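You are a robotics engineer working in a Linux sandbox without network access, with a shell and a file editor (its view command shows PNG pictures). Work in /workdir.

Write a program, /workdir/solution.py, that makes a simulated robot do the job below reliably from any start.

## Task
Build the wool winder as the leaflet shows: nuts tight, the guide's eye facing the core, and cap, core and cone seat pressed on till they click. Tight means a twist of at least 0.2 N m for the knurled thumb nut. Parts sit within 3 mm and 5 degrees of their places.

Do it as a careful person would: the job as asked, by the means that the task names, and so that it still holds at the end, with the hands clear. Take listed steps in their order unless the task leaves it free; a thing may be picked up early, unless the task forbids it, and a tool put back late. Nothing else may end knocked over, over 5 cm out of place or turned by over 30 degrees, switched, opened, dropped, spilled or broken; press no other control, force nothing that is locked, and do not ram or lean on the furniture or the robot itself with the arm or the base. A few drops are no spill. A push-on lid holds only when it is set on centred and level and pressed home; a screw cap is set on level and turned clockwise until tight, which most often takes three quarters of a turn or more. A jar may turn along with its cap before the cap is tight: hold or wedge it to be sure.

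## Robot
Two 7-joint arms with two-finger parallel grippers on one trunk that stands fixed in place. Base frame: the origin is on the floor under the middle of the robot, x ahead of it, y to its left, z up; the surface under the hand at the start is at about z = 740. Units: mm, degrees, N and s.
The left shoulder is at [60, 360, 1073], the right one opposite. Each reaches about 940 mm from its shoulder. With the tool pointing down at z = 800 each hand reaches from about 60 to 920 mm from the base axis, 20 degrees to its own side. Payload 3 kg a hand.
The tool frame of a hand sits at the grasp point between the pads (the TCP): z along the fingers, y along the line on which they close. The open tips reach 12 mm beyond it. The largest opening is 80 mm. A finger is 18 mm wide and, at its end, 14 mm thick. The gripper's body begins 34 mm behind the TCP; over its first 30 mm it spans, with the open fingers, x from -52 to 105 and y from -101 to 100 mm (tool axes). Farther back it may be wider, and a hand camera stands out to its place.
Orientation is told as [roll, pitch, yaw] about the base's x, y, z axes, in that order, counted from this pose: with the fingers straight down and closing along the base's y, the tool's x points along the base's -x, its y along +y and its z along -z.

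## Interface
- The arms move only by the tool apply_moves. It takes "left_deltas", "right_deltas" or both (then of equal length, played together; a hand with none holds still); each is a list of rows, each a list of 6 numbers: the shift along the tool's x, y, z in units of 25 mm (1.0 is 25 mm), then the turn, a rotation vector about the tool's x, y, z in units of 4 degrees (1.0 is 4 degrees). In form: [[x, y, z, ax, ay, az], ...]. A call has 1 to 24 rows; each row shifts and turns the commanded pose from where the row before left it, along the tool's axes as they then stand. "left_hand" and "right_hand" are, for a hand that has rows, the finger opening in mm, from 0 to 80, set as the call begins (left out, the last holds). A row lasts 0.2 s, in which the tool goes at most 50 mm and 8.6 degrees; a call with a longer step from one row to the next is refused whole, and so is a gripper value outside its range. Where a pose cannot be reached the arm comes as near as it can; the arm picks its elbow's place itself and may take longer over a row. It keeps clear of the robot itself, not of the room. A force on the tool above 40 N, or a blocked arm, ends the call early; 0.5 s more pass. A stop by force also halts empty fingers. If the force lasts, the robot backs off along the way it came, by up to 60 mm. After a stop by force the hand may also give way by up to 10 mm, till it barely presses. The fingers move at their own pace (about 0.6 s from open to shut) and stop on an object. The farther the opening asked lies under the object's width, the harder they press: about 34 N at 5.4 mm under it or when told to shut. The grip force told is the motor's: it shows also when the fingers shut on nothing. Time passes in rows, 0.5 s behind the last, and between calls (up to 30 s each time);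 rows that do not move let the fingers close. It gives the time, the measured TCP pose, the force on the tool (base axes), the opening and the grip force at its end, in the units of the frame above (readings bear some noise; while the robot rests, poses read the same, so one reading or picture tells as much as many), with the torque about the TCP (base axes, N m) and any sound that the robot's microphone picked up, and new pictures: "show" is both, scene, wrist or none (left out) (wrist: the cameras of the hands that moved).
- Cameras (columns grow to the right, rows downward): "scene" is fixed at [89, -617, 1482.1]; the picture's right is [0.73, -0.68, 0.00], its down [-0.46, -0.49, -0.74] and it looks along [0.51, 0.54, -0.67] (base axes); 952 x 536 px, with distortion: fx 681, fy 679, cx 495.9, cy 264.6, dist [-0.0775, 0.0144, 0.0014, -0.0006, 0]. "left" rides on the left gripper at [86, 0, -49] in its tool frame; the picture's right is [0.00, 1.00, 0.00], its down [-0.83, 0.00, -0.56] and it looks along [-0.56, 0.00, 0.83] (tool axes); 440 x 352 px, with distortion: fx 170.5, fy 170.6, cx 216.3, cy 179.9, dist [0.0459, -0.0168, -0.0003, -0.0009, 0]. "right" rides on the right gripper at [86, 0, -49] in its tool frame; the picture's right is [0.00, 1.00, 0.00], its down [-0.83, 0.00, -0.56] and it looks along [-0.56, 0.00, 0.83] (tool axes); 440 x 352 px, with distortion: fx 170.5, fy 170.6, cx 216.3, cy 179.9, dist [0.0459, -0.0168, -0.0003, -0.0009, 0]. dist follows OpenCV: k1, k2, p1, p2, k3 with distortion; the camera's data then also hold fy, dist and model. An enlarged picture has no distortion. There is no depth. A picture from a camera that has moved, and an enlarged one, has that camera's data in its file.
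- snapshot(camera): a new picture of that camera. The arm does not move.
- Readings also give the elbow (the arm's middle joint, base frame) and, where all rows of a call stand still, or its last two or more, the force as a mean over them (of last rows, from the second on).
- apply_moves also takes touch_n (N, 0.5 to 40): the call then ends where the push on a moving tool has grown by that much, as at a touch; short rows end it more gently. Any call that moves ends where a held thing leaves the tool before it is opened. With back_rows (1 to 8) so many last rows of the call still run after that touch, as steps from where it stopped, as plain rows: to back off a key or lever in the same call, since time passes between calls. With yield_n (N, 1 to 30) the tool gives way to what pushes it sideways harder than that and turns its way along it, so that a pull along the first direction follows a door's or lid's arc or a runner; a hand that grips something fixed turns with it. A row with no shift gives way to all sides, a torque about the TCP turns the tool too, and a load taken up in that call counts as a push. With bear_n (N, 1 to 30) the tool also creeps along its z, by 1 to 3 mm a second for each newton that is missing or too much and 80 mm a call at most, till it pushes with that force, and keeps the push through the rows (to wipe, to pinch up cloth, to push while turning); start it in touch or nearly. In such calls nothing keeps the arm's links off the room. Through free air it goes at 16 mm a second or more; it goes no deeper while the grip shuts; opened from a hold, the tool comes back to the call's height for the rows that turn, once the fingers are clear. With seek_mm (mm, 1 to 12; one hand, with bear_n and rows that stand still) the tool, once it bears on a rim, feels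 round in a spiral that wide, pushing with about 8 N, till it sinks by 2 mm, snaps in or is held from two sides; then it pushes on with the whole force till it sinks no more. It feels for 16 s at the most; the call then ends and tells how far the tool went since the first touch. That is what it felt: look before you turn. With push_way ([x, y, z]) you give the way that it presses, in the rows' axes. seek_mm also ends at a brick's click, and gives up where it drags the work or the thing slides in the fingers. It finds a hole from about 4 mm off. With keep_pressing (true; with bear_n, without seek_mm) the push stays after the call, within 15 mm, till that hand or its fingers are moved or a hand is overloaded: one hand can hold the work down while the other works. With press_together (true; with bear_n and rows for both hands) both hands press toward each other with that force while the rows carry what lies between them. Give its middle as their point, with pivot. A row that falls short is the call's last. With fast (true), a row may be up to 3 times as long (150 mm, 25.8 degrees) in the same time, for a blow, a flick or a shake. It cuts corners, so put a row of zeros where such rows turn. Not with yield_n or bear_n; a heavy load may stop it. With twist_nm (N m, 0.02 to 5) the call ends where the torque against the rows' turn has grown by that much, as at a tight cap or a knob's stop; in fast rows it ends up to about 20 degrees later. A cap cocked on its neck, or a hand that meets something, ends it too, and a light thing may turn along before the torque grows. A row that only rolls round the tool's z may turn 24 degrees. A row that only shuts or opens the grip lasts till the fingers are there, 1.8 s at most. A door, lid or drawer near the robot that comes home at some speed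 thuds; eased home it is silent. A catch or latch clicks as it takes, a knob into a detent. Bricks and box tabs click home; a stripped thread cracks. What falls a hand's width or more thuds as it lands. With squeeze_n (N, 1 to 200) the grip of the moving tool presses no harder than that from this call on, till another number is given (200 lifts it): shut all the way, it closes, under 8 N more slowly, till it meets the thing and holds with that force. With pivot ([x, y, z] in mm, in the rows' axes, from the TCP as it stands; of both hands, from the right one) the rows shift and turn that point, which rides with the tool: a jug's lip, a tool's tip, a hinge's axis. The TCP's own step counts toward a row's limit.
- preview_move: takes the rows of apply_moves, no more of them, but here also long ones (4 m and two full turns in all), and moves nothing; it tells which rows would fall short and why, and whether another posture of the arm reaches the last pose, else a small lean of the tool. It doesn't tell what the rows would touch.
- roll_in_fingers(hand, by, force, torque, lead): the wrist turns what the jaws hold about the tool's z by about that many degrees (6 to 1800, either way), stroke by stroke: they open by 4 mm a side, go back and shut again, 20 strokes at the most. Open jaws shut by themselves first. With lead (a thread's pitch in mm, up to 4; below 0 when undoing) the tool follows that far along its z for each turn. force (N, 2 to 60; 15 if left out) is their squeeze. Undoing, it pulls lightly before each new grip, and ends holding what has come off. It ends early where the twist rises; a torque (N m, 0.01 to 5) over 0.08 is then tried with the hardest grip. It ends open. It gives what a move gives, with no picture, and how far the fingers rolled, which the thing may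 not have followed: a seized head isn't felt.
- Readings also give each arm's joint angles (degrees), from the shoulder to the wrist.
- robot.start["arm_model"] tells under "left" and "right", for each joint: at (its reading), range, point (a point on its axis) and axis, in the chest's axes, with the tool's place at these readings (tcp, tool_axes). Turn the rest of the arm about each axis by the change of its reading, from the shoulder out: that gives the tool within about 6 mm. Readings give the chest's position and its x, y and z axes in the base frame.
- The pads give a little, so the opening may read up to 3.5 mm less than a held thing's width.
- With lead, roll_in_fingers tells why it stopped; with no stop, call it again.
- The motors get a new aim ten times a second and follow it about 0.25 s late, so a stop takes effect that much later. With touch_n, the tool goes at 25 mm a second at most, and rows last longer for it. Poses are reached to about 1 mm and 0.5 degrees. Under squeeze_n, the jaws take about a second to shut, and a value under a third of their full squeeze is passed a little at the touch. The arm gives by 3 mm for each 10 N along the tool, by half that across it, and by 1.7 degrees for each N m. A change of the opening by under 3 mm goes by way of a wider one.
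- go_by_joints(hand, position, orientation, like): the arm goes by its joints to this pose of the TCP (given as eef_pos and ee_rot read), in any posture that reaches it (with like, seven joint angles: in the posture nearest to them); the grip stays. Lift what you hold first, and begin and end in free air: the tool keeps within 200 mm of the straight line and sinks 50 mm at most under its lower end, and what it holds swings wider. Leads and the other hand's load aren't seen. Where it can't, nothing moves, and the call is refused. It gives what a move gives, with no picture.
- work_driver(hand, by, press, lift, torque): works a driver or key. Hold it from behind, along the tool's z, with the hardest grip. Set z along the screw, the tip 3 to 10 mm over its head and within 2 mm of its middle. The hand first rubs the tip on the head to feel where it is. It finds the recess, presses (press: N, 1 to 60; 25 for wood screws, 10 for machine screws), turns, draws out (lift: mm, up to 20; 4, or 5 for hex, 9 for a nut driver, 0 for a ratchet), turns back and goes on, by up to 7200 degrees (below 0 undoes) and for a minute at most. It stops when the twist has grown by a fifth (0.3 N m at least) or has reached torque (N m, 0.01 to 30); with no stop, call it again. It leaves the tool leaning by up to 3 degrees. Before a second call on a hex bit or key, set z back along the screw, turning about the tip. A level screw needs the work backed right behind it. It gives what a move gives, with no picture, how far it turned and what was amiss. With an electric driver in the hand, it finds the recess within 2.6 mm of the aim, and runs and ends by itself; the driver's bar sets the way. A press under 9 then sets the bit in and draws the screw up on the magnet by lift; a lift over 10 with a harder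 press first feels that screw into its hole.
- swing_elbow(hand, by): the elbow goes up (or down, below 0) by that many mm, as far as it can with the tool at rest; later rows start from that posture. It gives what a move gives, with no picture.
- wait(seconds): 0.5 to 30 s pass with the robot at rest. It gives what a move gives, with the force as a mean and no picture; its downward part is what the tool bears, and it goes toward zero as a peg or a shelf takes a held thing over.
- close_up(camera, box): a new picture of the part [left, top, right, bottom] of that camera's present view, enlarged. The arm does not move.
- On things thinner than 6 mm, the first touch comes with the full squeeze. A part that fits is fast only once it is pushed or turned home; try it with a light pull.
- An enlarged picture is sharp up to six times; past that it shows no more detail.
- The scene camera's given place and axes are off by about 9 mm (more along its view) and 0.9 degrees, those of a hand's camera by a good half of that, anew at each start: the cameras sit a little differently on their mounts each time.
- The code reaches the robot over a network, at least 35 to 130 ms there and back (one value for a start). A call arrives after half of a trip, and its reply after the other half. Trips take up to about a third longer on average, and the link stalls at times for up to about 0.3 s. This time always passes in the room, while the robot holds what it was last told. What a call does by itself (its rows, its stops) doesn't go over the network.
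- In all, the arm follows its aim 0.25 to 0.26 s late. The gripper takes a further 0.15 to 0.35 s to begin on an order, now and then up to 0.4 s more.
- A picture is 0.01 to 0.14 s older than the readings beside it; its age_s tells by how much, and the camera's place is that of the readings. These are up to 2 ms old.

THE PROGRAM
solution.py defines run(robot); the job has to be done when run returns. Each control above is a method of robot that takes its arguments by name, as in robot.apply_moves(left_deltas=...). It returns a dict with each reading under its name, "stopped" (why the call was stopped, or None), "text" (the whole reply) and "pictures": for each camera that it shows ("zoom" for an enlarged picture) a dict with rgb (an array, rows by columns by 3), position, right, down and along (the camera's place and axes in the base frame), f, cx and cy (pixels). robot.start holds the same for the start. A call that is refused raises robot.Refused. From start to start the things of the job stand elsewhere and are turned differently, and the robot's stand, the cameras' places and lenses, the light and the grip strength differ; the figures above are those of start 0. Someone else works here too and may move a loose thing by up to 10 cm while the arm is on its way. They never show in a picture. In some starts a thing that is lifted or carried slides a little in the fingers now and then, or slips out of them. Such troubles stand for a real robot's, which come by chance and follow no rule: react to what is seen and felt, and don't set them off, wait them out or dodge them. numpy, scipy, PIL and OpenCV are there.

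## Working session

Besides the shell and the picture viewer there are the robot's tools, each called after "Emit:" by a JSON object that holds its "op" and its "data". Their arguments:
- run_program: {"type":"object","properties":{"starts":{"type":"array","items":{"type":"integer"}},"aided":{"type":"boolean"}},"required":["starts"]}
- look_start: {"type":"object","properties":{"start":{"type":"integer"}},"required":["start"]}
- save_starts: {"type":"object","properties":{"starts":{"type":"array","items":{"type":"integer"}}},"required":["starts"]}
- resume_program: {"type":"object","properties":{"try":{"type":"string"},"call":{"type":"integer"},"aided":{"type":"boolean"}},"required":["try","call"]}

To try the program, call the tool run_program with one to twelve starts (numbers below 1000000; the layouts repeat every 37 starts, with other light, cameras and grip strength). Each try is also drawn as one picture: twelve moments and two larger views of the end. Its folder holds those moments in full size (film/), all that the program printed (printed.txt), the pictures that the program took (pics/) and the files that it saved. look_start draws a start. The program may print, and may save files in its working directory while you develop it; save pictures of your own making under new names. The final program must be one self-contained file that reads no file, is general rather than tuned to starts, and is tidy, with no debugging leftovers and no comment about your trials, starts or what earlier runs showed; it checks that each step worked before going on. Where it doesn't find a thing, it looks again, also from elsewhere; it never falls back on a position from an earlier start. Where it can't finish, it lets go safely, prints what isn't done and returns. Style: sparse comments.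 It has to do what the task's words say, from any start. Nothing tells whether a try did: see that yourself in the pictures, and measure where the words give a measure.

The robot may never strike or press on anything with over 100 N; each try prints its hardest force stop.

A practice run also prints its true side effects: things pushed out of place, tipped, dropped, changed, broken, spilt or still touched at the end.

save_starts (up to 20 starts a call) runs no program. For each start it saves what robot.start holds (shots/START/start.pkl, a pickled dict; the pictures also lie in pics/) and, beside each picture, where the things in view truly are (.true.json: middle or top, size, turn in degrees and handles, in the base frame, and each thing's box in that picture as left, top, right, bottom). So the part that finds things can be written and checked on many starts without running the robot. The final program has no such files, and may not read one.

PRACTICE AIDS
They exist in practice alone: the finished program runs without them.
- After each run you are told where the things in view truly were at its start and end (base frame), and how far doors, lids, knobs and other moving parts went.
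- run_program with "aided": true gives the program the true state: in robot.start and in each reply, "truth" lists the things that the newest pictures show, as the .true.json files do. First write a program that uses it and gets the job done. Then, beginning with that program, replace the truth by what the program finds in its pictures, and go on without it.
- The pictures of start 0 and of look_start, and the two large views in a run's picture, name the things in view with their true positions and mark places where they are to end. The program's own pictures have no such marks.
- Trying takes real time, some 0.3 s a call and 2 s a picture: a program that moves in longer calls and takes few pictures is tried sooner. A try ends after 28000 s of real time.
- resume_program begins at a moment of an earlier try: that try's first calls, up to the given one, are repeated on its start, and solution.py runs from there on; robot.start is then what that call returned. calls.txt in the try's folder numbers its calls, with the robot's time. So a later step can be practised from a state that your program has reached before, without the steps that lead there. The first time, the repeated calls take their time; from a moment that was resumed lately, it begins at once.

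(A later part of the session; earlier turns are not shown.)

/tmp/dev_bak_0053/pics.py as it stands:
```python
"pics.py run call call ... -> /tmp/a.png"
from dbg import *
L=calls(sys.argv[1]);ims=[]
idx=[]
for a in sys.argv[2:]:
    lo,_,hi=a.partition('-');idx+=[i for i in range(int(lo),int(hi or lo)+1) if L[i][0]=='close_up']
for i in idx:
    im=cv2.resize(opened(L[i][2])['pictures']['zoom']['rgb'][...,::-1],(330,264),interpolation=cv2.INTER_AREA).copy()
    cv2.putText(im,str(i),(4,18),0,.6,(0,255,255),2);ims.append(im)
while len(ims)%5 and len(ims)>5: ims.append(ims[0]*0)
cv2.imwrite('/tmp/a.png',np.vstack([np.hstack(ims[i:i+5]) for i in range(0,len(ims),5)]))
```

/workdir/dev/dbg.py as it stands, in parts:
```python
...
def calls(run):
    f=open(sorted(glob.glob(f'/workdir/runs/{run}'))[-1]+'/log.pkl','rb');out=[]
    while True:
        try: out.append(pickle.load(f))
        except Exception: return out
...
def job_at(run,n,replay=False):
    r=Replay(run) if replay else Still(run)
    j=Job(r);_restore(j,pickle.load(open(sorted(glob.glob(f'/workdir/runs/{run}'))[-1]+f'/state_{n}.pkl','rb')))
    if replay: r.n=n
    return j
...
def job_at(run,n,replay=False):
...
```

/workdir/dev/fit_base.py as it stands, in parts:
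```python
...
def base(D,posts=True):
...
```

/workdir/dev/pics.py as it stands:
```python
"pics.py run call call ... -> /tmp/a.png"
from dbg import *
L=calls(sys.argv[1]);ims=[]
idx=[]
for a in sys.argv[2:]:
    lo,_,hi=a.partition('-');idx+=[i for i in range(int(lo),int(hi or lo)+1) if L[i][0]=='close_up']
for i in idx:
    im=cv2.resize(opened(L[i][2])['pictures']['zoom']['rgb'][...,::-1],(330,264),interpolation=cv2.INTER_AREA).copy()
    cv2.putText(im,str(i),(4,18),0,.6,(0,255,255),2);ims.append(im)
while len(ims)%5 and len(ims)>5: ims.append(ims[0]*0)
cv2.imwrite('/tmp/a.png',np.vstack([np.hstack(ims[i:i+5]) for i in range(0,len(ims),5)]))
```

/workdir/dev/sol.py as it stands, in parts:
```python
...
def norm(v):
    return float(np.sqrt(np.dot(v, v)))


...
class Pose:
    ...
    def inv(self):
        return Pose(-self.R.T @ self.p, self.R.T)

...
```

```bash
cd /workdir/dev; export OMP_NUM_THREADS=1 OPENBLAS_NUM_THREADS=1; cat show.py; grep -n -B12 -A14 "drag" ../runs/027_start87/notes.txt | cut -c1-190 | head -70; python - <<'E'
from dbg import *
L=calls('027_start87')
for i in range(410,417):
    n,k,r=L[i];print(i,n,{a:(b if 'deltas' not in a else len(b)) for a,b in k.items()},r['text'][:420].replace('\n',' | '))
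E
```

```text
"show.py run a b side [truth word]"
from dbg import *
run,a,b,s=sys.argv[1],int(sys.argv[2]),int(sys.argv[3]),sys.argv[4];word=sys.argv[5] if len(sys.argv)>5 else None
L=calls(run)
for i in range(a,b+1):
    n,k,r=L[i]
    if n=='close_up':print(i,'pic');continue
    ex=[x[:170] for x in r['text'].split('\n') if any(w in x for w in('reach','stopped','short','heard','on the row','seek','felt','sank'))]
    kk={x.replace('_deltas',''):(len(y) if 'deltas' in x else y) for x,y in k.items() if x not in('like','orientation')}
    if n=='preview_move':print(i,'preview',kk,ex);continue
    p=np.array(r[s+'_eef_pos'])
    t=sorted([t for t in r.get('truth') or [] if word and word in t['name']],key=lambda t:norm(p-t['centre']))[:1]
    print(i,kk,p,r[s+'_ee_rot'],'w',r[s+'_gripper_width'],'q',np.array(r[s+'_joint angles']).astype(int),[(x['centre'],x['tilt']) for x in t],ex)
168-[380 688s] grasp right tension disc tcp in part [ 0.   0.  14.2] lean 0.0 roll (574.03 -24.1) q7 -26.3
169-[383 693s]   shut 26.9 error [0.02 0.56 1.14] force [0.5 0.  0.2]
170-[386 698s] DROP tension disc [ 602.8  -183.85  807.78] [234.8  -19.02  67.91]
171-[386 698s] TROUBLE Slipped('dropped on purpose') ((left [ 429.   479.8 1029.1] None) (right [ 602.9 -183.7  818.6] None))
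172-[386 698s] search tension disc 0
173-[394 717s] comb tension disc 0.34 [ 646.3  -106.12  795.74] [ 1.    0.03 -0.02] (2.09 2.08 2.08)
174-[396 721s] == fit tension disc
175-[396 721s] TROUBLE Trouble('the tension disc could not be taken') ((left [ 430.7  479.5 1030.7] None) (right [ 596.4 -178.5  887.6] None))
176-[396 721s] search tension disc 0
177-[403 745s] comb tension disc 0.37 [ 646.19 -105.02  796.89] [ 1.   -0.   -0.02] (2.08 2.07 2.09)
178-[405 748s] == fit tension disc
179-[410 759s] examine tension disc ((thumb nut 0.91) (tension disc 0.96)) [0.3  0.41 0.07]
180:[410 759s] drag tension disc right [ 625.81 -239.5   749.12] [ 31.82 -31.82   0.  ]
181-[415 782s] TROUBLE Trouble('the tension disc could not be taken') ((left [ 428.7  480.6 1029.6] None) (right [ 632.9 -247.4  806.3] None))
182-[415 782s] search tension disc 0
183-[417 783s] == fit tension disc
184-[421 786s] examine tension disc ((thumb nut 0.91) (tension disc 0.97)) [-0.22 -0.11  0.06]
185-[423 786s] grasp right tension disc tcp in part [ 0.  -0.  16.2] lean 32.0 roll (505.3 -72.74) q7 -46.9
186-[426 791s]   shut 26.1 error [0.71 0.55 0.53] force [-0.3 -0.1  0.1]
187-[428 794s]   load (0.94 0.87) [ 0.74 -0.35  0.2 ] [ 0.08 -0.02  0.05]
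188-[432 798s] set down tension disc 0.49 [439.97 -59.56 745.01]
189-[434 801s] == fit tension disc
190-[436 803s] examine tension disc ((tension disc 0.94)) [0.03 0.26 0.14]
191-[436 803s] grasp right tension disc tcp in part [ 0.   0.  14.2] lean 0.0 roll (412.0 -66.64) q7 -47.8
192-[439 808s]   shut 26.3 error [-0.5  -0.5  -0.34] force [-0.5 -0.4 -0.1]
193-[442 811s] DROP tension disc [485.16 -96.51 809.07] [ 147.4  -136.63   69.16]
194-[442 811s] TROUBLE Slipped('dropped on purpose') ((left [ 428.7  480.6 1029.6] None) (right [485.2 -96.9 818.4] None))
410 close_up {'camera': 'right', 'box': [180, 173, 263, 240]} 5.26 times; it has an f, cx and cy of its own
411 apply_moves {'right_deltas': 7, 'right_hand': 0.0} clock: 775.8 | left_eef_pos: [429.0, 479.9, 1029.7] | left_ee_rot: [0.0, -0.1, -0.3] | left_contact_force: [0.8, -0.3, -0.4] | left_wrist_torque: [0.01, 0.0, -0.03] | left_gripper_width: 79.6 | left_grip_force: 0.0 | left_joint angles: [-8.3, -25.6, -9.5, 151.0, -5.0, 54.3, -14.3] | left_elbow: [-3.9, 365.3, 1394.8] | right_eef_pos: [630.6, -244.4, 806.5] | right_ee_rot: [0.0, 0.3, 89.9] | right_contact_force: [0.2, 0.2, -0.3] | right_wrist
412 apply_moves {'right_deltas': 3} clock: 777.0 | left_eef_pos: [428.8, 480.1, 1029.8] | left_ee_rot: [0.0, -0.1, -0.3] | left_contact_force: [-0.7, 0.5, 0.4] | left_wrist_torque: [0.02, -0.03, 0.02] | left_gripper_width: 79.6 | left_grip_force: 0.0 | left_joint angles: [-8.4, -25.6, -9.5, 151.0, -5.0, 54.3, -14.3] | left_elbow: [-5.6, 362.4, 1390.9] | right_eef_pos: [630.2, -245.5, 773.1] | right_ee_rot: [0.0, 0.3, 89.9] | right_contact_force: [0.4, 0.0, 0.7] | right_wrist_
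413 apply_moves {'right_deltas': 9, 'touch_n': 4} clock: 779.2 | left_eef_pos: [429.0, 480.0, 1029.7] | left_ee_rot: [0.0, -0.1, -0.3] | left_contact_force: [-1.0, 0.1, 0.0] | left_wrist_torque: [-0.02, 0.02, 0.02] | left_gripper_width: 79.6 | left_grip_force: 0.1 | left_joint angles: [-8.4, -25.6, -9.5, 151.0, -5.0, 54.3, -14.3] | left_elbow: [-5.6, 362.4, 1390.9] | right_eef_pos: [630.4, -245.0, 761.2] | right_ee_rot: [0.0, 0.3, 89.9] | right_contact_force: [0.0, 0.2, -0.5] | right_wrist
414 apply_moves {'right_deltas': 10, 'bear_n': 6} clock: 780.3 | left_eef_pos: [429.1, 480.0, 1029.7] | left_ee_rot: [0.0, -0.1, -0.3] | left_contact_force: [0.0, 0.6, -0.9] | left_wrist_torque: [0.01, 0.04, -0.02] | left_gripper_width: 79.6 | left_grip_force: 0.0 | left_joint angles: [-8.4, -25.6, -9.5, 151.0, -5.0, 54.3, -14.3] | left_elbow: [-5.5, 365.3, 1393.2] | right_eef_pos: [633.0, -247.7, 761.2] | right_ee_rot: [0.0, 0.2, 89.9] | right_contact_force: [0.3, -0.2, 0.7] | right_wrist
415 apply_moves {'right_deltas': 3} clock: 781.5 | left_eef_pos: [429.1, 479.9, 1029.7] | left_ee_rot: [0.0, -0.1, -0.3] | left_contact_force: [0.1, 0.8, 0.6] | left_wrist_torque: [-0.01, -0.04, -0.02] | left_gripper_width: 79.6 | left_grip_force: 0.0 | left_joint angles: [-8.4, -25.6, -9.5, 151.0, -5.0, 54.3, -14.3] | left_elbow: [-5.5, 365.3, 1393.2] | right_eef_pos: [632.9, -247.4, 806.3] | right_ee_rot: [-0.1, 0.2, 89.9] | right_contact_force: [0.5, 0.4, 0.0] | right_wris
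416 apply_moves {'right_deltas': 5, 'right_hand': 80.0} clock: 783.2 | left_eef_pos: [428.9, 480.1, 1029.7] | left_ee_rot: [0.0, -0.1, -0.3] | left_contact_force: [-0.1, 0.5, 0.4] | left_wrist_torque: [0.0, 0.04, -0.02] | left_gripper_width: 79.6 | left_grip_force: 0.0 | left_joint angles: [-8.4, -25.6, -9.5, 151.0, -5.0, 54.3, -14.3] | left_elbow: [-5.8, 362.5, 1392.6] | right_eef_pos: [656.9, -263.1, 888.0] | right_ee_rot: [0.1, 19.9, 100.0] | right_contact_force: [1.1, -0.1, 0.4] | right_wris
```

```bash
cd /workdir/dev; export OMP_NUM_THREADS=1 OPENBLAS_NUM_THREADS=1; python - <<'E'
from dbg import *
L=calls('027_start87')
for i in (414,):
    n,k,r=L[i];print(r['text'][-700:]);print(r['stopped'])
j=job_at('027_start87',405);w=j.world
print(w.base.pose.p,w.base.pose.yaw, w.base.pose.inv(np.array([625.8,-239.5,745])),w.base.pose.inv(np.array([657.6,-271.3,745])))
print([(t.kind.name,t.centre) for t in w.things if norm(t.centre-[626,-240,745])<120])
E
ls ../runs/027_start87/pics | grep -E "^4(0|1)"
```

```text
]
left_elbow: [-5.5, 365.3, 1393.2]
right_eef_pos: [633.0, -247.7, 761.2]
right_ee_rot: [0.0, 0.2, 89.9]
right_contact_force: [0.3, -0.2, 0.7]
right_wrist_torque: [0.0, 0.02, 0.04]
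right_gripper_width: 13.9
right_grip_force: 0.0
right_joint angles: [-1.2, 37.3, 11.3, 117.3, -15.6, 26.8, -68.0]
right_elbow: [314.5, -348.1, 1276.1]
right joints allow a turn about the tool's z of: [230.0, -170.0]
chest position: [0.1, 0.0, 1073.0]
chest axes: [[1.0, 0.0, -0.0001], [0.0, 1.0, 0.0], [0.0001, 0.0, 1.0]]
stops so far: 1, the hardest at 40 N
stopped in row 3 (right hand): the force on the tool passed its limit at 40 N (the readings are from after the stop); the commanded pose is now the measured one
stopped in row 3 (right hand): the force on the tool passed its limit at 40 N (the readings are from after the stop); the commanded pose is now the measured one
[621.72  50.98 739.97] -89.97438325604382 [290.48   3.95   5.15] [322.3   35.74   5.16]
[('tension disc', array([ 625.51, -239.91,  744.53]))]
401_zoom.json
401_zoom.png
408_zoom.json
408_zoom.png
412_zoom.json
412_zoom.png
417_zoom.json
417_zoom.png
```

```bash
cd /workdir/dev; export OMP_NUM_THREADS=1 OPENBLAS_NUM_THREADS=1; python show.py 027_start87 409 416 right disc | cut -c1-260; python -c "
import cv2,numpy as np
a=[cv2.imread(f'/workdir/runs/027_start87/pics/{n}_zoom.png') for n in ('408','412','417')]
cv2.imwrite('/tmp/a.png',np.hstack([cv2.resize(x,(550,440)) for x in a]))"
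```

```text
409 {'right': 17, 'right_hand': 50.0} [ 618.3 -219.3  792.4] [0.1, 32.1, 110.1] w 50.0 q [ 23  33  -3 116 -48  41 -48] [([626.0, -240.0, 744.0], 0)] []
410 pic
411 {'right': 7, 'right_hand': 0.0} [ 630.6 -244.4  806.5] [0.0, 0.3, 89.9] w 0.0 q [ -2  31  13 119 -13  31 -69] [([626.0, -240.0, 744.0], 0)] []
412 {'right': 3} [ 630.2 -245.5  773.1] [0.0, 0.3, 89.9] w 0.0 q [ -1  35  11 118 -15  27 -67] [([626.0, -240.0, 744.0], 0)] []
413 {'right': 9, 'touch_n': 4} [ 630.4 -245.   761.2] [0.0, 0.3, 89.9] w 0.0 q [  0  37  11 117 -15  26 -67] [([626.0, -240.0, 744.0], 0)] ["stopped in row 8 (right hand): the force on the tool changed by as much as was asked; the commanded pose now lies on th
414 {'right': 10, 'bear_n': 6} [ 633.  -247.7  761.2] [0.0, 0.2, 89.9] w 13.9 q [ -1  37  11 117 -15  26 -68] [([627.0, -241.0, 744.0], 0)] ['stopped in row 3 (right hand): the force on the tool passed its limit at 40 N (the readings are from after the stop); 
415 {'right': 3} [ 632.9 -247.4  806.3] [-0.1, 0.2, 89.9] w 0.0 q [ -2  31  13 119 -13  31 -69] [([627.0, -241.0, 744.0], 0)] []
416 {'right': 5, 'right_hand': 80.0} [ 656.9 -263.1  888. ] [0.1, 19.9, 100.0] w 79.9 q [  6  25   7 113 -31  47 -64] [([627.0, -241.0, 744.0], 0)] []
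```

View /tmp/a.png

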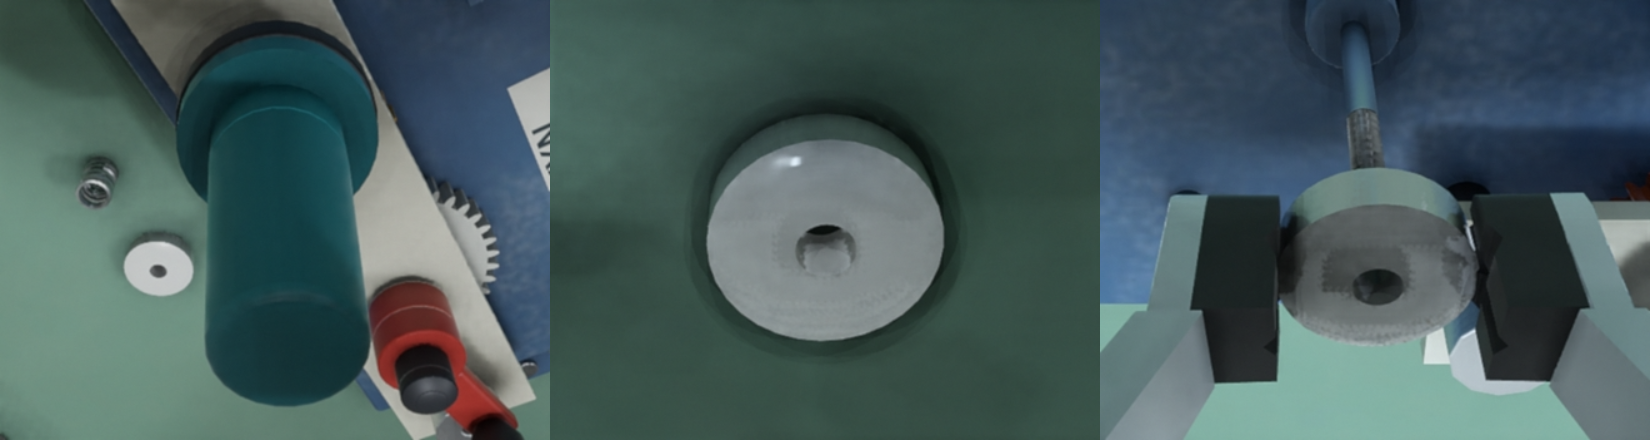

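```bash
cd /workdir/dev; export OMP_NUM_THREADS=1 OPENBLAS_NUM_THREADS=1; python pics.py 027_start87 404-421
```

```text
(no output)
```

View /tmp/a.png

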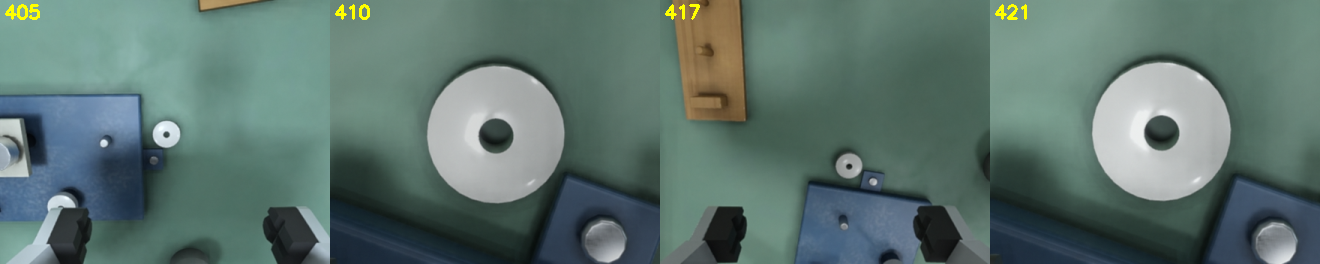

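```bash
cd /workdir/dev; cat m_geo.py
```

```text
import contextlib
import copy
import functools
import itertools
from collections import namedtuple

import cv2
import numpy as np
from scipy import ndimage
from scipy.spatial import ConvexHull
from scipy.spatial.transform import Rotation

UP = np.array([0.0, 0.0, 1.0])
TOOL_DOWN = np.diag([-1.0, 1.0, -1.0])


# ---------------------------------------------------------------- geometry

def norm(v):
    return float(np.sqrt(np.dot(v, v)))


def unit(v):
    v = np.asarray(v, float)
    return v / np.sqrt((v * v).sum(-1, keepdims=True) + 1e-18)


def turn(vector):
    """Rotation matrix of a rotation vector in degrees."""
    return cv2.Rodrigues(np.radians(np.asarray(vector, float)))[0]


def turn_of(R):
    return np.degrees(Rotation.from_matrix(R).as_rotvec())


def rot_z(angle):
    return turn([0, 0, angle])


def by_first(entry):
    return entry[0]


def wrap(angle, period=360.0):
    return (angle + period / 2) % period - period / 2


def heading(v):
    return float(np.degrees(np.arctan2(v[1], v[0])))


def angle_between(a, b):
    return float(np.degrees(np.arccos(np.clip(unit(a) @ unit(b), -1, 1))))


def swing(a, b):
    """The least rotation that takes direction a to direction b."""
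    axis = np.cross(a, b)
    if norm(axis) < 1e-9:
        axis = np.cross(a, [0.6, 0.8, 0.1])
    return turn(unit(axis) * angle_between(a, b))


class Pose:
    def __init__(self, p=(0, 0, 0), R=None):
        self.p = np.array(p, float)
        self.R = np.eye(3) if R is None else np.array(R, float)

    def __matmul__(self, other):
        return Pose(self(other.p), self.R @ other.R)

    def __call__(self, points):
        return np.asarray(points, float) @ self.R.T + self.p

    @property
    def inv(self):
        return Pose(-self.R.T @ self.p, self.R.T)

    @property
    def axis(self):
        return self.R[:, 2]

    @property
    def yaw(self):
        return heading(self.R[:, 0])

    def shifted(self, d):
        return Pose(self.p + d, self.R)

    def raised(self, dz):
        return self.shifted(UP * dz)

    def turned(self, vector, about=None):
        about = self.p if about is None else about
        Q = turn(vector)
        return Pose(about + Q @ (self.p - about), Q @ self.R)


def polygon(radius, sides, at=(0, 0), phase=0.0):
    a = np.radians(phase) + np.arange(sides) * 2 * np.pi / sides
    return np.c_[at[0] + radius * np.cos(a), at[1] + radius * np.sin(a)]


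def rectangle(x0, x1, y0, y1):
    return np.array([[x0, y0], [x1, y0], [x1, y1], [x0, y1]], float)


def at_height(xy, z):
    return np.c_[xy, np.full(len(xy), float(z))]


def patch(a, b, c, d, step):
    across = np.linspace(0, 1, int(max(norm(b - a), norm(d - c)) / step) + 2)[:, None]
    along = np.linspace(0, 1, int(max(norm(c - a), norm(d - b)) / step) + 2)[:, None, None]
    return ((a + across * (b - a)) * (1 - along) + (c + across * (d - c)) * along).reshape(-1, 3)


def thinned(points, cell):
    return points[np.unique(np.round(points / cell) @ [1, 1e4, 1e8], return_index=True)[1]]


class Shape:
    """A body of convex pieces, with the edges that a camera sees on it."""

    def __init__(self):
        self.points, self.tangents, self.cones, self.pieces = [], [], [], []
        self.wire = None

    def line(self, a, b, n=6):
        a, b = np.array(a, float), np.array(b, float)
        self.points.append(a + np.outer((np.arange(n) + 0.5) / n, b - a))
        self.tangents.append(np.tile(unit(b - a), (n, 1)))
        return self

    def outline(self, xy, z, n=6):
        corners = at_height(xy, z)
        for a, b in zip(corners, np.roll(corners, -1, 0)):
            self.line(a, b, n)
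        return self

    def ring(self, r, z, at=(0, 0), n=36):
        self.points.append(at_height(polygon(r, n, at), z))
        self.tangents.append(at_height(polygon(1, n, phase=90), 0))
        return self

    def solid(self, xy, z0, z1):
        self.pieces.append(np.r_[at_height(xy, z0), at_height(xy, z1)])
        return self

    def prism(self, xy, z0, z1, n=6, foot=True):
        self.outline(xy, z1, n)
        if foot:
            self.outline(xy, z0, n)
        for x, y in xy:
            self.line((x, y, z0), (x, y, z1), max(2, n // 2))
        return self.solid(xy, z0, z1)

    def cone(self, r0, z0, r1, z1, at=(0, 0), n=8):
        self.cones += [(r0, z0, r1, z1, *at, (k // 2 + 0.5) / n) for k in range(2 * n)]
        self.pieces.append(np.r_[at_height(polygon(r0, 20, at), z0), at_height(polygon(r1, 20, at), z1)])
        return self

    def drum(self, r, z0, z1, at=(0, 0), n=36, foot=True):
        if foot:
            self.ring(r, z0, at, n)
        return self.ring(r, z1, at, n).cone(r, z0, r, z1, at, max(3, n // 5))

    def hoop(self, radius, thickness, z, n=12):
        """An upright ring of round wire."""
        spokes, section = np.insert(polygon(1, 2 * n), 1, 0, 1), polygon(0.45 * thickness, 6)
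        self.wire = UP * z + radius * spokes, np.cross(spokes, [0, 1, 0]), thickness / 2
        cuts = [UP * z + np.outer(radius + section[:, 0], spoke) + np.outer(section[:, 1], [0, 1, 0])
                for spoke in spokes[::2]]
        self.pieces += [np.r_[cuts[k - 1], cuts[k]] for k in range(n)]
        return self

    def fixed_edges(self):
        return np.vstack(self.points), np.vstack(self.tangents)

    def edges(self, eye):
        """Points on the edges and on the outlines seen from the eye, and their tangents."""
        if not self.cones:
            return self.fixed_edges
        r0, z0, r1, z1, x, y, share = np.array(self.cones).T
        reach = r0 + (r1 - r0) * (eye[2] - z0) / (z1 - z0)
        spread = np.arccos(np.clip(reach / np.maximum(np.hypot(eye[0] - x, eye[1] - y), 1e-6), -1, 1))
        a = np.arctan2(eye[1] - y, eye[0] - x) + spread * np.resize([1, -1], len(x))
        low = np.stack([x + r0 * np.cos(a), y + r0 * np.sin(a), z0], 1)
        along = np.stack([(r1 - r0) * np.cos(a), (r1 - r0) * np.sin(a), z1 - z0], 1)
        tangents = unit(along) * (np.sin(spread) > 1e-3)[:, None]
        edges = [self.fixed_edges, (low + share[:, None] * along, tangents)]
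        if self.wire:
            middle, tangents, r = self.wire
            edges += [(middle + side * unit(np.cross(tangents, eye - middle)), tangents) for side in (r, -r)]
        return tuple(map(np.vstack, zip(*edges)))

    def faces(self):
        """The planes of all pieces, and where each piece's planes begin."""
        planes = [np.unique(ConvexHull(piece).equations.round(3), axis=0) for piece in self.pieces]
        return np.vstack(planes).astype(np.float32), np.cumsum([0] + [len(p) for p in planes])

    def balls(self):
        centres = np.array([piece.mean(0) for piece in self.pieces])
        return centres, np.array([np.linalg.norm(p - c, axis=1).max() for p, c in zip(self.pieces, centres)])

    def corners(self):
        return np.vstack(self.pieces)

    def hides(self, points, eye, slack=0.25):
        hidden = np.zeros(len(points), bool)
        if not len(points) or not self.pieces:
            return hidden
        (planes, starts), (centres, radii) = self.faces, self.balls
        sight = points - eye
        toward = unit(sight) @ (centres - eye).T
        crossed = (toward ** 2 > ((centres - eye) ** 2).sum(1) - radii ** 2).any(0)
        far = planes[:, :3] @ eye + planes[:, 3] + slack
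        scaled, sight = (planes[:, :3] / -far[:, None]).astype(np.float32), sight.T.astype(np.float32)
        for i in np.flatnonzero(crossed):
            w, front = scaled[starts[i]:starts[i + 1]] @ sight, far[starts[i]:starts[i + 1]] > 0
            hidden |= w[front].min(0, initial=1e9) > w[~front].max(0, initial=1)
        return hidden

    def distance(self, points):
        """A lower bound of each point's distance from the body."""
        planes, starts = self.faces
        d = planes[:, :3] @ points.T.astype(np.float32) + planes[:, 3:]
        return np.min([d[a:b].max(0) for a, b in zip(starts, starts[1:])], 0)

    def cloud(self, step):
        """Points on the surface, about a step apart."""
        points = []
        for piece in self.pieces:
            low, high = np.split(piece, 2)
            for a, b, c, d in zip(low, np.roll(low, -1, 0), high, np.roll(high, -1, 0)):
                for face in ((a, b, c, d), (a, b, low.mean(0), low.mean(0)), (c, d, high.mean(0), high.mean(0))):
                    points.append(patch(*face, step))
        return thinned(np.vstack(points), 0.6 * step)
```

```bash
cd /workdir/dev; cat m_vision.py; cat tcomb.py; cat exp6.py
```

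```text
# ---------------------------------------------------------------- pictures

# log(red / green) and log(blue / green) of each colour, with the table's as the camera's white balance
TABLE_CHROMA = np.array([-0.25, -0.21])
CHROMAS = [('table', -0.25, -0.21), ('table', -0.43, -0.38), ('plain', 0.0, 0.0), ('plain', 0.0, -0.1),
           ('blue', -0.3, 0.24), ('blue', -0.55, 0.35), ('teal', -0.8, 0.0), ('teal', -1.3, 0.02),
           ('green', -0.85, -0.75), ('yellow', 0.2, -1.15), ('yellow', 0.3, -1.7), ('red', 0.9, -0.7),
           ('red', 0.65, -0.15), ('red', 1.2, -0.2), ('wood', 0.28, -0.5)]
COLOURS = ['table', 'blue', 'plain', 'teal', 'green', 'yellow', 'red', 'wood']
FAINT = 0.25
WIDE = (4, 3, 2, 1.4, 0.9, 0.6)


def chroma_of(rgb):
    soft = cv2.GaussianBlur(rgb.astype(np.float32), (0, 0), 0.8) + 5
    return np.log(soft[..., ::2] / soft[..., 1:2]), soft.mean(2)


class Camera:
    """What is known of a hand's camera: how it sits on its mount and how it shows the table."""

    def __init__(self):
        self.mount, self.tint, self.light = np.zeros(7), np.zeros(2), 140.0

    def balance(self, views):
        chroma, light = (np.concatenate(x) for x in zip(*(chroma_of(view.rgb[::2, ::2]) for view in views)))
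        green = (chroma[..., 0] < -0.08) & (chroma[..., 1] < -0.04) & (light > 50)
        if green.any():
            self.tint, self.light = np.median(chroma[green], 0) - TABLE_CHROMA, np.median(light[green])


class View:
    """A picture without distortion and the camera that took it."""

    def __init__(self, picture, camera, hand):
        self.rgb, self.camera, self.hand = np.ascontiguousarray(picture['rgb']), camera, hand
        self.f, self.c = picture['f'], np.array([picture['cx'], picture['cy']])
        axes = Rotation.from_matrix(np.c_[picture['right'], picture['down'], picture['along']])
        self.given = Pose(picture['position'], axes.as_matrix())
        self.size = np.array(self.rgb.shape[1::-1])
        self.blockers = [hand]
        self.soft = cv2.GaussianBlur(np.sqrt(self.rgb.astype(np.float32) + 12), (0, 0), 0.9)
        self.update()

    def update(self):
        mount = self.camera.mount
        self.pose = self.given @ Pose(mount[:3], turn(mount[3:6]))
        self.focal = self.f * (1 + mount[6] / 100)

    def sorted(self):
        """Each pixel's colour, its brightness as a share of the table's around it, and whether it is bluish."""
        chroma, light = chroma_of(self.rgb)
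        chroma -= self.camera.tint.astype(np.float32)
        nearest = np.argmin([(chroma[..., 0] - a) ** 2 + (chroma[..., 1] - b) ** 2 for _, a, b in CHROMAS], 0)
        names = np.array([COLOURS.index(name) for name, _, _ in CHROMAS], np.uint8)[nearest]
        table = ((names == COLOURS.index('table')) & (light > 35)).astype(np.float32)
        weight, total = (cv2.blur(x, (151, 151)) for x in (table, table * light))
        tone = light * (weight + 0.01) / (total + 0.008 * self.camera.light)
        names[(tone < 0.3) & (names <= COLOURS.index('blue'))] = COLOURS.index('plain')
        return names, tone, (chroma[..., 1] - chroma[..., 0] > 0.13) & (tone > 0.5)

    def grain(self):
        """The way of the edge at each pixel, as a doubled angle, with a length under one."""
        gx, gy = (cv2.Sobel(self.soft, -1, a, 1 - a, scale=1 / 8) for a in (1, 0))
        xx, yy, xy = (gx * gx).sum(2), (gy * gy).sum(2), (gx * gy).sum(2)
        return np.dstack([xx - yy, 2 * xy]) / (xx + yy + FAINT ** 2)[..., None]

    def mask(self, *colours):
        return np.isin(COLOURS, colours)[self.sorted[0]]

    def project(self, points):
        q = (np.asarray(points, float) - self.pose.p) @ self.pose.R
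        scale = self.focal / np.maximum(q[..., 2], 1.0)
        return np.stack([q[..., 0] * scale + self.c[0], q[..., 1] * scale + self.c[1]], -1)

    def rays(self, pixels):
        d = (np.asarray(pixels, float) - self.c) / self.focal
        return np.concatenate([d, np.ones_like(d[..., :1])], -1) @ self.pose.R.T

    def on_level(self, pixels, z):
        d = self.rays(pixels)
        return self.pose.p + d * (z - self.pose.p[2]) / np.minimum(d[..., 2:], -1e-3)

    def scale(self, point):
        """Pixels per mm at a point."""
        return self.focal / max((point - self.pose.p) @ self.pose.axis, 1.0)

    def inside(self, pixels, border=2):
        return ((pixels >= border) & (pixels <= self.size - 1 - border)).all(-1)

    def shows(self, points, border=2):
        """The share of these points that lie in the picture."""
        return self.inside(self.project(points), border).mean()

    def sees(self, points):
        """The share of these points that lie in the picture and behind nothing."""
        seen = self.inside(self.project(points))
        for shape, pose in self.blockers:
            seen[seen] = ~shape.hides(pose.inv(points[seen]), pose.inv(self.pose.p), 0.3)
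        return seen.mean()

    def showing(self, mask):
        """This view with a mask for its picture."""
        view = copy.copy(self)
        view.soft = cv2.GaussianBlur(np.dstack([mask * np.float32(3)] * 3), (0, 0), 1.2)
        return view

    def silhouette(self, shape, pose):
        mask = np.zeros(self.size[::-1], np.uint8)
        pixels = (np.clip(self.project(pose(shape.corners)), -2e4, 2e4) * 16).astype(np.int32)
        for piece in np.split(pixels, np.cumsum([len(piece) for piece in shape.pieces[:-1]], dtype=int)):
            cv2.fillConvexPoly(mask, cv2.convexHull(piece), 1, shift=4)
        return mask.view(bool)


class Edges:
    """Where a picture should show the edges of a shape, and what it shows across them."""

    STEP = 0.5

    def __init__(self, view, shape, pose):
        eye = pose.inv(view.pose.p)
        points, tangents = shape.edges(eye)
        world = pose(points)
        pixels = view.project(world)
        along = view.project(world + tangents @ pose.R.T * 0.1) - pixels
        self.scale = view.scale(world.mean(0))
        keep = view.inside(pixels, 3) & (np.linalg.norm(along, axis=1) > 0.025 * self.scale)
        keep[keep] = ~shape.hides(points[keep], eye)
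        for other, place in view.blockers:
            keep[keep] = ~other.hides(place.inv(world[keep]), place.inv(view.pose.p), 0.3)
        self.view, self.points = view, points[keep]
        self.world, self.pixels, self.normals = world[keep], pixels[keep], unit(along[keep][:, ::-1] * [1, -1])
        self.offsets = self.strength = self.ridge = None

    def support(self, shifts=((0, 0, 0),)):
        """For each shift, how well the picture's edges follow the shape's: about 0 for chance, 1 at best."""
        if len(self.points) < 8:
            return np.zeros(len(shifts))
        some = slice(None, None, len(self.points) // 200 + 1)
        view, (nx, ny) = self.view, self.normals[some].T
        points, shifts = np.float32(view.pose.inv(self.world[some])), np.float32(np.array(shifts) @ view.pose.R)
        x, y, z = (points[:, i] + shifts[:, [i]] for i in range(3))
        x, y = (np.float32(view.focal) * q / z + np.float32(c) for q, c in zip((x, y), view.c))
        grain = cv2.remap(view.grain, x, y, cv2.INTER_LINEAR).reshape(len(shifts), -1)
        return grain @ np.float32(np.c_[nx * nx - ny * ny, 2 * nx * ny]).ravel() / len(points)

    def sample(self, reach):
        half = int(max(reach * self.scale, 3) / self.STEP) + 2
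        self.offsets = np.arange(-half, half + 1) * self.STEP
        steps = np.arange(-half - 1, half + 2) * self.STEP
        x, y = (np.float32(self.pixels[:, [i]] + steps * self.normals[:, [i]]) for i in (0, 1))
        nx, ny = np.float32(self.normals.T[..., None])
        profile = sum(cv2.remap(self.view.soft, x + k * ny, y - k * nx, cv2.INTER_CUBIC,
                                borderMode=cv2.BORDER_REPLICATE) for k in (-1.6, 0, 1.6)) / 3
        self.strength = s = np.sqrt((profile[:, 2:] - profile[:, :-2]) ** 2 @ np.ones(3, np.float32))
        self.ridge = np.zeros_like(s)
        self.ridge[:, 1:-1] = np.sqrt(s[:, 1:-1]) * ((s[:, 1:-1] >= s[:, :-2]) & (s[:, 1:-1] > s[:, 2:]))
        return self

    def shift(self, pose):
        return ((self.view.project(pose(self.points)) - self.pixels) * self.normals).sum(1)

    def peaks(self, around, spread):
        """For each point the offset of the best edge near an offset, and its weight."""
        s = self.strength
        merit = self.ridge * np.exp(-0.5 * ((self.offsets - around[:, None]).astype(np.float32) / spread) ** 2)
        k = np.clip(merit.argmax(1), 1, s.shape[1] - 2)
        i = np.arange(len(k))
        a, b, c = s[i, k - 1], s[i, k], s[i, k + 1]
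        offset = self.offsets[k] + self.STEP * np.clip((c - a) / np.maximum(2 * (2 * b - a - c), 1e-6), -1, 1)
        return offset, b ** 2 / (b ** 2 + FAINT ** 2) * (self.ridge[i, k] > 0)


def support(views, kind, pose):
    edges = [Edges(view, kind.shape, pose) for view in views]
    return sum(e.support()[0] * len(e.points) for e in edges) / max(sum(len(e.points) for e in edges), 1)


def snap(view, kind, poses, radius, ways=((1, 0, 0), (0, 1, 0))):
    """The pose, among these and their shifts along two ways, whose edges the picture shows best."""
    step = max(1.5 / view.scale(poses[0](kind.middle)), radius / 24)
    count = int(radius / step)
    grid = (np.indices((2 * count + 1,) * 2).reshape(2, -1).T - count) * step
    grid = grid[np.hypot(*grid.T) <= radius]
    shifts, toll = grid @ np.array(ways, float), 0.03 * (grid ** 2).sum(1) / max(radius, 1) ** 2
    scores = np.array([Edges(view, kind.shape, pose).support(shifts) - toll for pose in poses])
    i, k = np.unravel_index(scores.argmax(), scores.shape)
    return poses[i].shifted(shifts[k])


def adjust(views, shape, place, spreads, reaches, x=None):
    """Fits the argument of place, which gives the shape's pose, to the edges in the views."""
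    prior = 1 / np.array(spreads, float) ** 2
    x = np.zeros(len(prior)) if x is None else x
    for reach in reaches:
        pose = place(x)
        edges = [e.sample(2 * reach) for e in (Edges(view, shape, pose) for view in views) if len(e.points)]
        if not edges:
            break
        J = np.array([np.concatenate([e.shift(pose) for e in edges])
                      for pose in map(place, x + 0.02 * np.eye(len(x)))]).T / 0.02
        counts = [len(e.points) for e in edges]
        scale = np.repeat([e.scale for e in edges], counts)
        noise = np.maximum(0.3 * scale, 1.2) * max(reach, 1)
        d = np.zeros(len(x))
        for _ in range(4):
            now = np.split(J @ d, np.cumsum(counts)[:-1])
            offset, weight = np.hstack([e.peaks(c, max(reach * e.scale, 1.2)) for e, c in zip(edges, now)])
            weight = weight / (noise * (1 + ((offset - J @ d) / np.maximum(reach * scale / 2, 0.6)) ** 2)) ** 2
            d = np.linalg.solve(J.T @ (J * weight[:, None]) + np.diag(prior), J.T @ (weight * offset) - prior * x)
        x = x + d
    place(x)
    return x


def refine(views, kind, pose, spreads, axes=np.eye(3), reaches=(1.6, 0.9, 0.6)):
    """Fits a pose; the spreads tell how far it may shift along the axes and turn about them."""
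    middle = pose(kind.middle)

    def place(x):
        vector = axes @ x[3:]
        if not kind.period:
            vector = vector - pose.axis * (vector @ pose.axis)
        return pose.turned(vector, middle).shifted(axes @ x[:3])

    return place(adjust(views, kind.shape, place, spreads, reaches))


def spins(kind, pose, step=2.0, span=None):
    """The pose turned about the part's own axis, in steps."""
    span = kind.period if span is None else span
    return [pose @ Pose(R=rot_z(a)) for a in np.arange(-span / 2, span / 2 + 0.1, step)]


def centre_of(mask):
    x, y, w, h = cv2.boundingRect(mask.view(np.uint8))
    m = cv2.moments(mask[y:y + h + 1, x:x + w + 1].astype(np.uint8), True)
    return np.array([m['m10'], m['m01']]) / max(m['m00'], 1) + [x, y]


class Blob:
    """A patch of a part's main colour; where the picture is not 'telling', a part could hide."""

    def __init__(self, view, mask, telling):
        self.view, self.mask, self.telling = view, mask, telling | mask
        self.centre, self.area = centre_of(mask), np.count_nonzero(mask)

    def shown(self, kind, pose):
        return self.view.silhouette(kind.patch, pose) & self.telling

    def overlap(self, kind, pose):
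        whole = self.view.silhouette(kind.patch, pose)
        shown = whole & self.telling
        share = np.count_nonzero(shown) / max(np.count_nonzero(whole), 1)
        return np.count_nonzero(shown & self.mask) / np.count_nonzero(shown | self.mask) * min(1, 0.3 + share)

    def place(self, kind, pose):
        """The pose shifted on its level till the part covers the patch."""
        middle = pose(kind.middle)
        aim = self.view.on_level(self.centre, middle[2])
        pose = pose.shifted(aim - middle)
        for _ in range(2):
            shown = self.shown(kind, pose)
            if shown.any():
                pose = pose.shifted(aim - self.view.on_level(centre_of(shown), middle[2]))
        return pose

    def fits_tone(self, kind):
        tone = np.percentile(self.view.sorted[1][self.mask], 60)
        return float(np.clip(1 - 3 * max(kind.tone[0] - tone, tone - kind.tone[1]), 0.3, 1))


def disc_of(radius):
    return cv2.getStructuringElement(cv2.MORPH_ELLIPSE, (2 * int(radius) + 1,) * 2)
from srch import *
import sol,re
for run in sys.argv[1:]:
    L=calls(run)
    for l in open(f'/workdir/runs/{run}/notes.txt'):
        m=re.match(r'\[(\d+) \S+ comb ([a-z ]+) ([-0-9.]+)',l)
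        if not m:continue
        n=int(m[1]);kind=[k for k in PARTS if k.name==m[2]][0]
        s=max(int(f.split('state_')[1][:-4]) for f in glob.glob(f'/workdir/runs/{run}/state_*') if int(f.split('state_')[1][:-4])<n)
        j=job_at(run,s);w=j.world
        for a in w.arms:
            if a.load:w.things.remove(a.load)
            a.load=None
        idx=[i for i in range(s,n+1) if L[i][0]=='close_up'];V=[view_at(j,L,i) for i in idx[-2:]+idx[:1]]
        it=iter(V);w.visit=lambda *a,**k:next(it);w.lacks=lambda k:True
        out=[];sol.note=lambda *a:out.append(a)
        c=meeting_point(V[:2],[v.size/2 for v in V[:2]]);w.comb(kind,w.base.pose.inv(c)[0]);o=out[-1]
        print(run,n,kind.name,'was',m[3],'now %.2f'%o[2],o[3],o[4],idx[-2:]+idx[:1],flush=True)
import os
_start=int(os.getcwd().split('start')[-1])
if _start in (48,56):
    import os
    _start=int(os.getcwd().split('start')[-1])
    _rng=np.random.default_rng(_start)
    _PLAN={0:{3:(-70+55+30,-20),6:(85,0),9:(-66,0),10:(125-97+0,0),12:(-160,65),14:(-186,-8)},
           1:{4:(-136,-15),7:(-121,0),8:(20,-45),11:(-60,-60),13:(-40,10),15:(-60,65),17:(-30,5)},
           2:{1:(-45,-10),6:(25,0),8:(35,0),10:(33,0),12:(-20,-10),15:(-156,65),16:(-40,-40)}}[_start%3]
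    _aim=Job.aim
    def _dropping(self,arm,seat,goal,check=True):
        goal=_aim(self,arm,seat,goal,check)
        i=self.seats.index(seat)
        if i in _PLAN:
            d=np.r_[np.array(_PLAN.pop(i))+_rng.normal(0,3,2),0];w=self.world;thing=arm.load
            pose=goal.shifted(w.base.pose.R@d);tool=pose@arm.grip.inv
            tool=tool.raised(14-w.terrain().gap(tool(np.r_[hand_cloud(arm.width+25),arm.grip(thing.kind.cloud)])))
            w.travel(arm,tool);note('DROP',thing.kind.name,thing.centre,w.base.pose.inv(thing.centre))
            arm.load=None;arm.play([[0.]*6]*3,min(arm.held_width+25,80));arm.load=thing
            raise Slipped('dropped on purpose')
        return goal
    Job.aim=_dropping
    
else:
    _rng=np.random.default_rng(_start)
    _WHEN=set(_rng.choice(20,4,replace=False).tolist());_n=[0]
    _travel=World.travel
    def _dropping(self,arm,goal,opening=None,alone=True):
        if arm.load and alone and norm((goal.p-arm.aim.p)[:2])>80:
            _n[0]+=1
            if _n[0]-1 in _WHEN:
                self.park(self.other(arm))
                rows=arm.rows(self.route(arm,goal,arm.width),32,8.3);k=int(_rng.integers(max(len(rows)//4,1),len(rows)))
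                arm.play(rows[:k]);thing,arm.load=arm.load,None
                arm.play(rows[k:k+3],min(arm.held_width+12,80));arm.pause(2)
                arm.load=thing;thing.pose=arm.pose@arm.grip
                note('DROP',thing.kind.name,thing.centre,self.base.pose.inv(thing.centre))
                raise Slipped('dropped on purpose')
        return _travel(self,arm,goal,opening,alone)
    World.travel=_dropping
```

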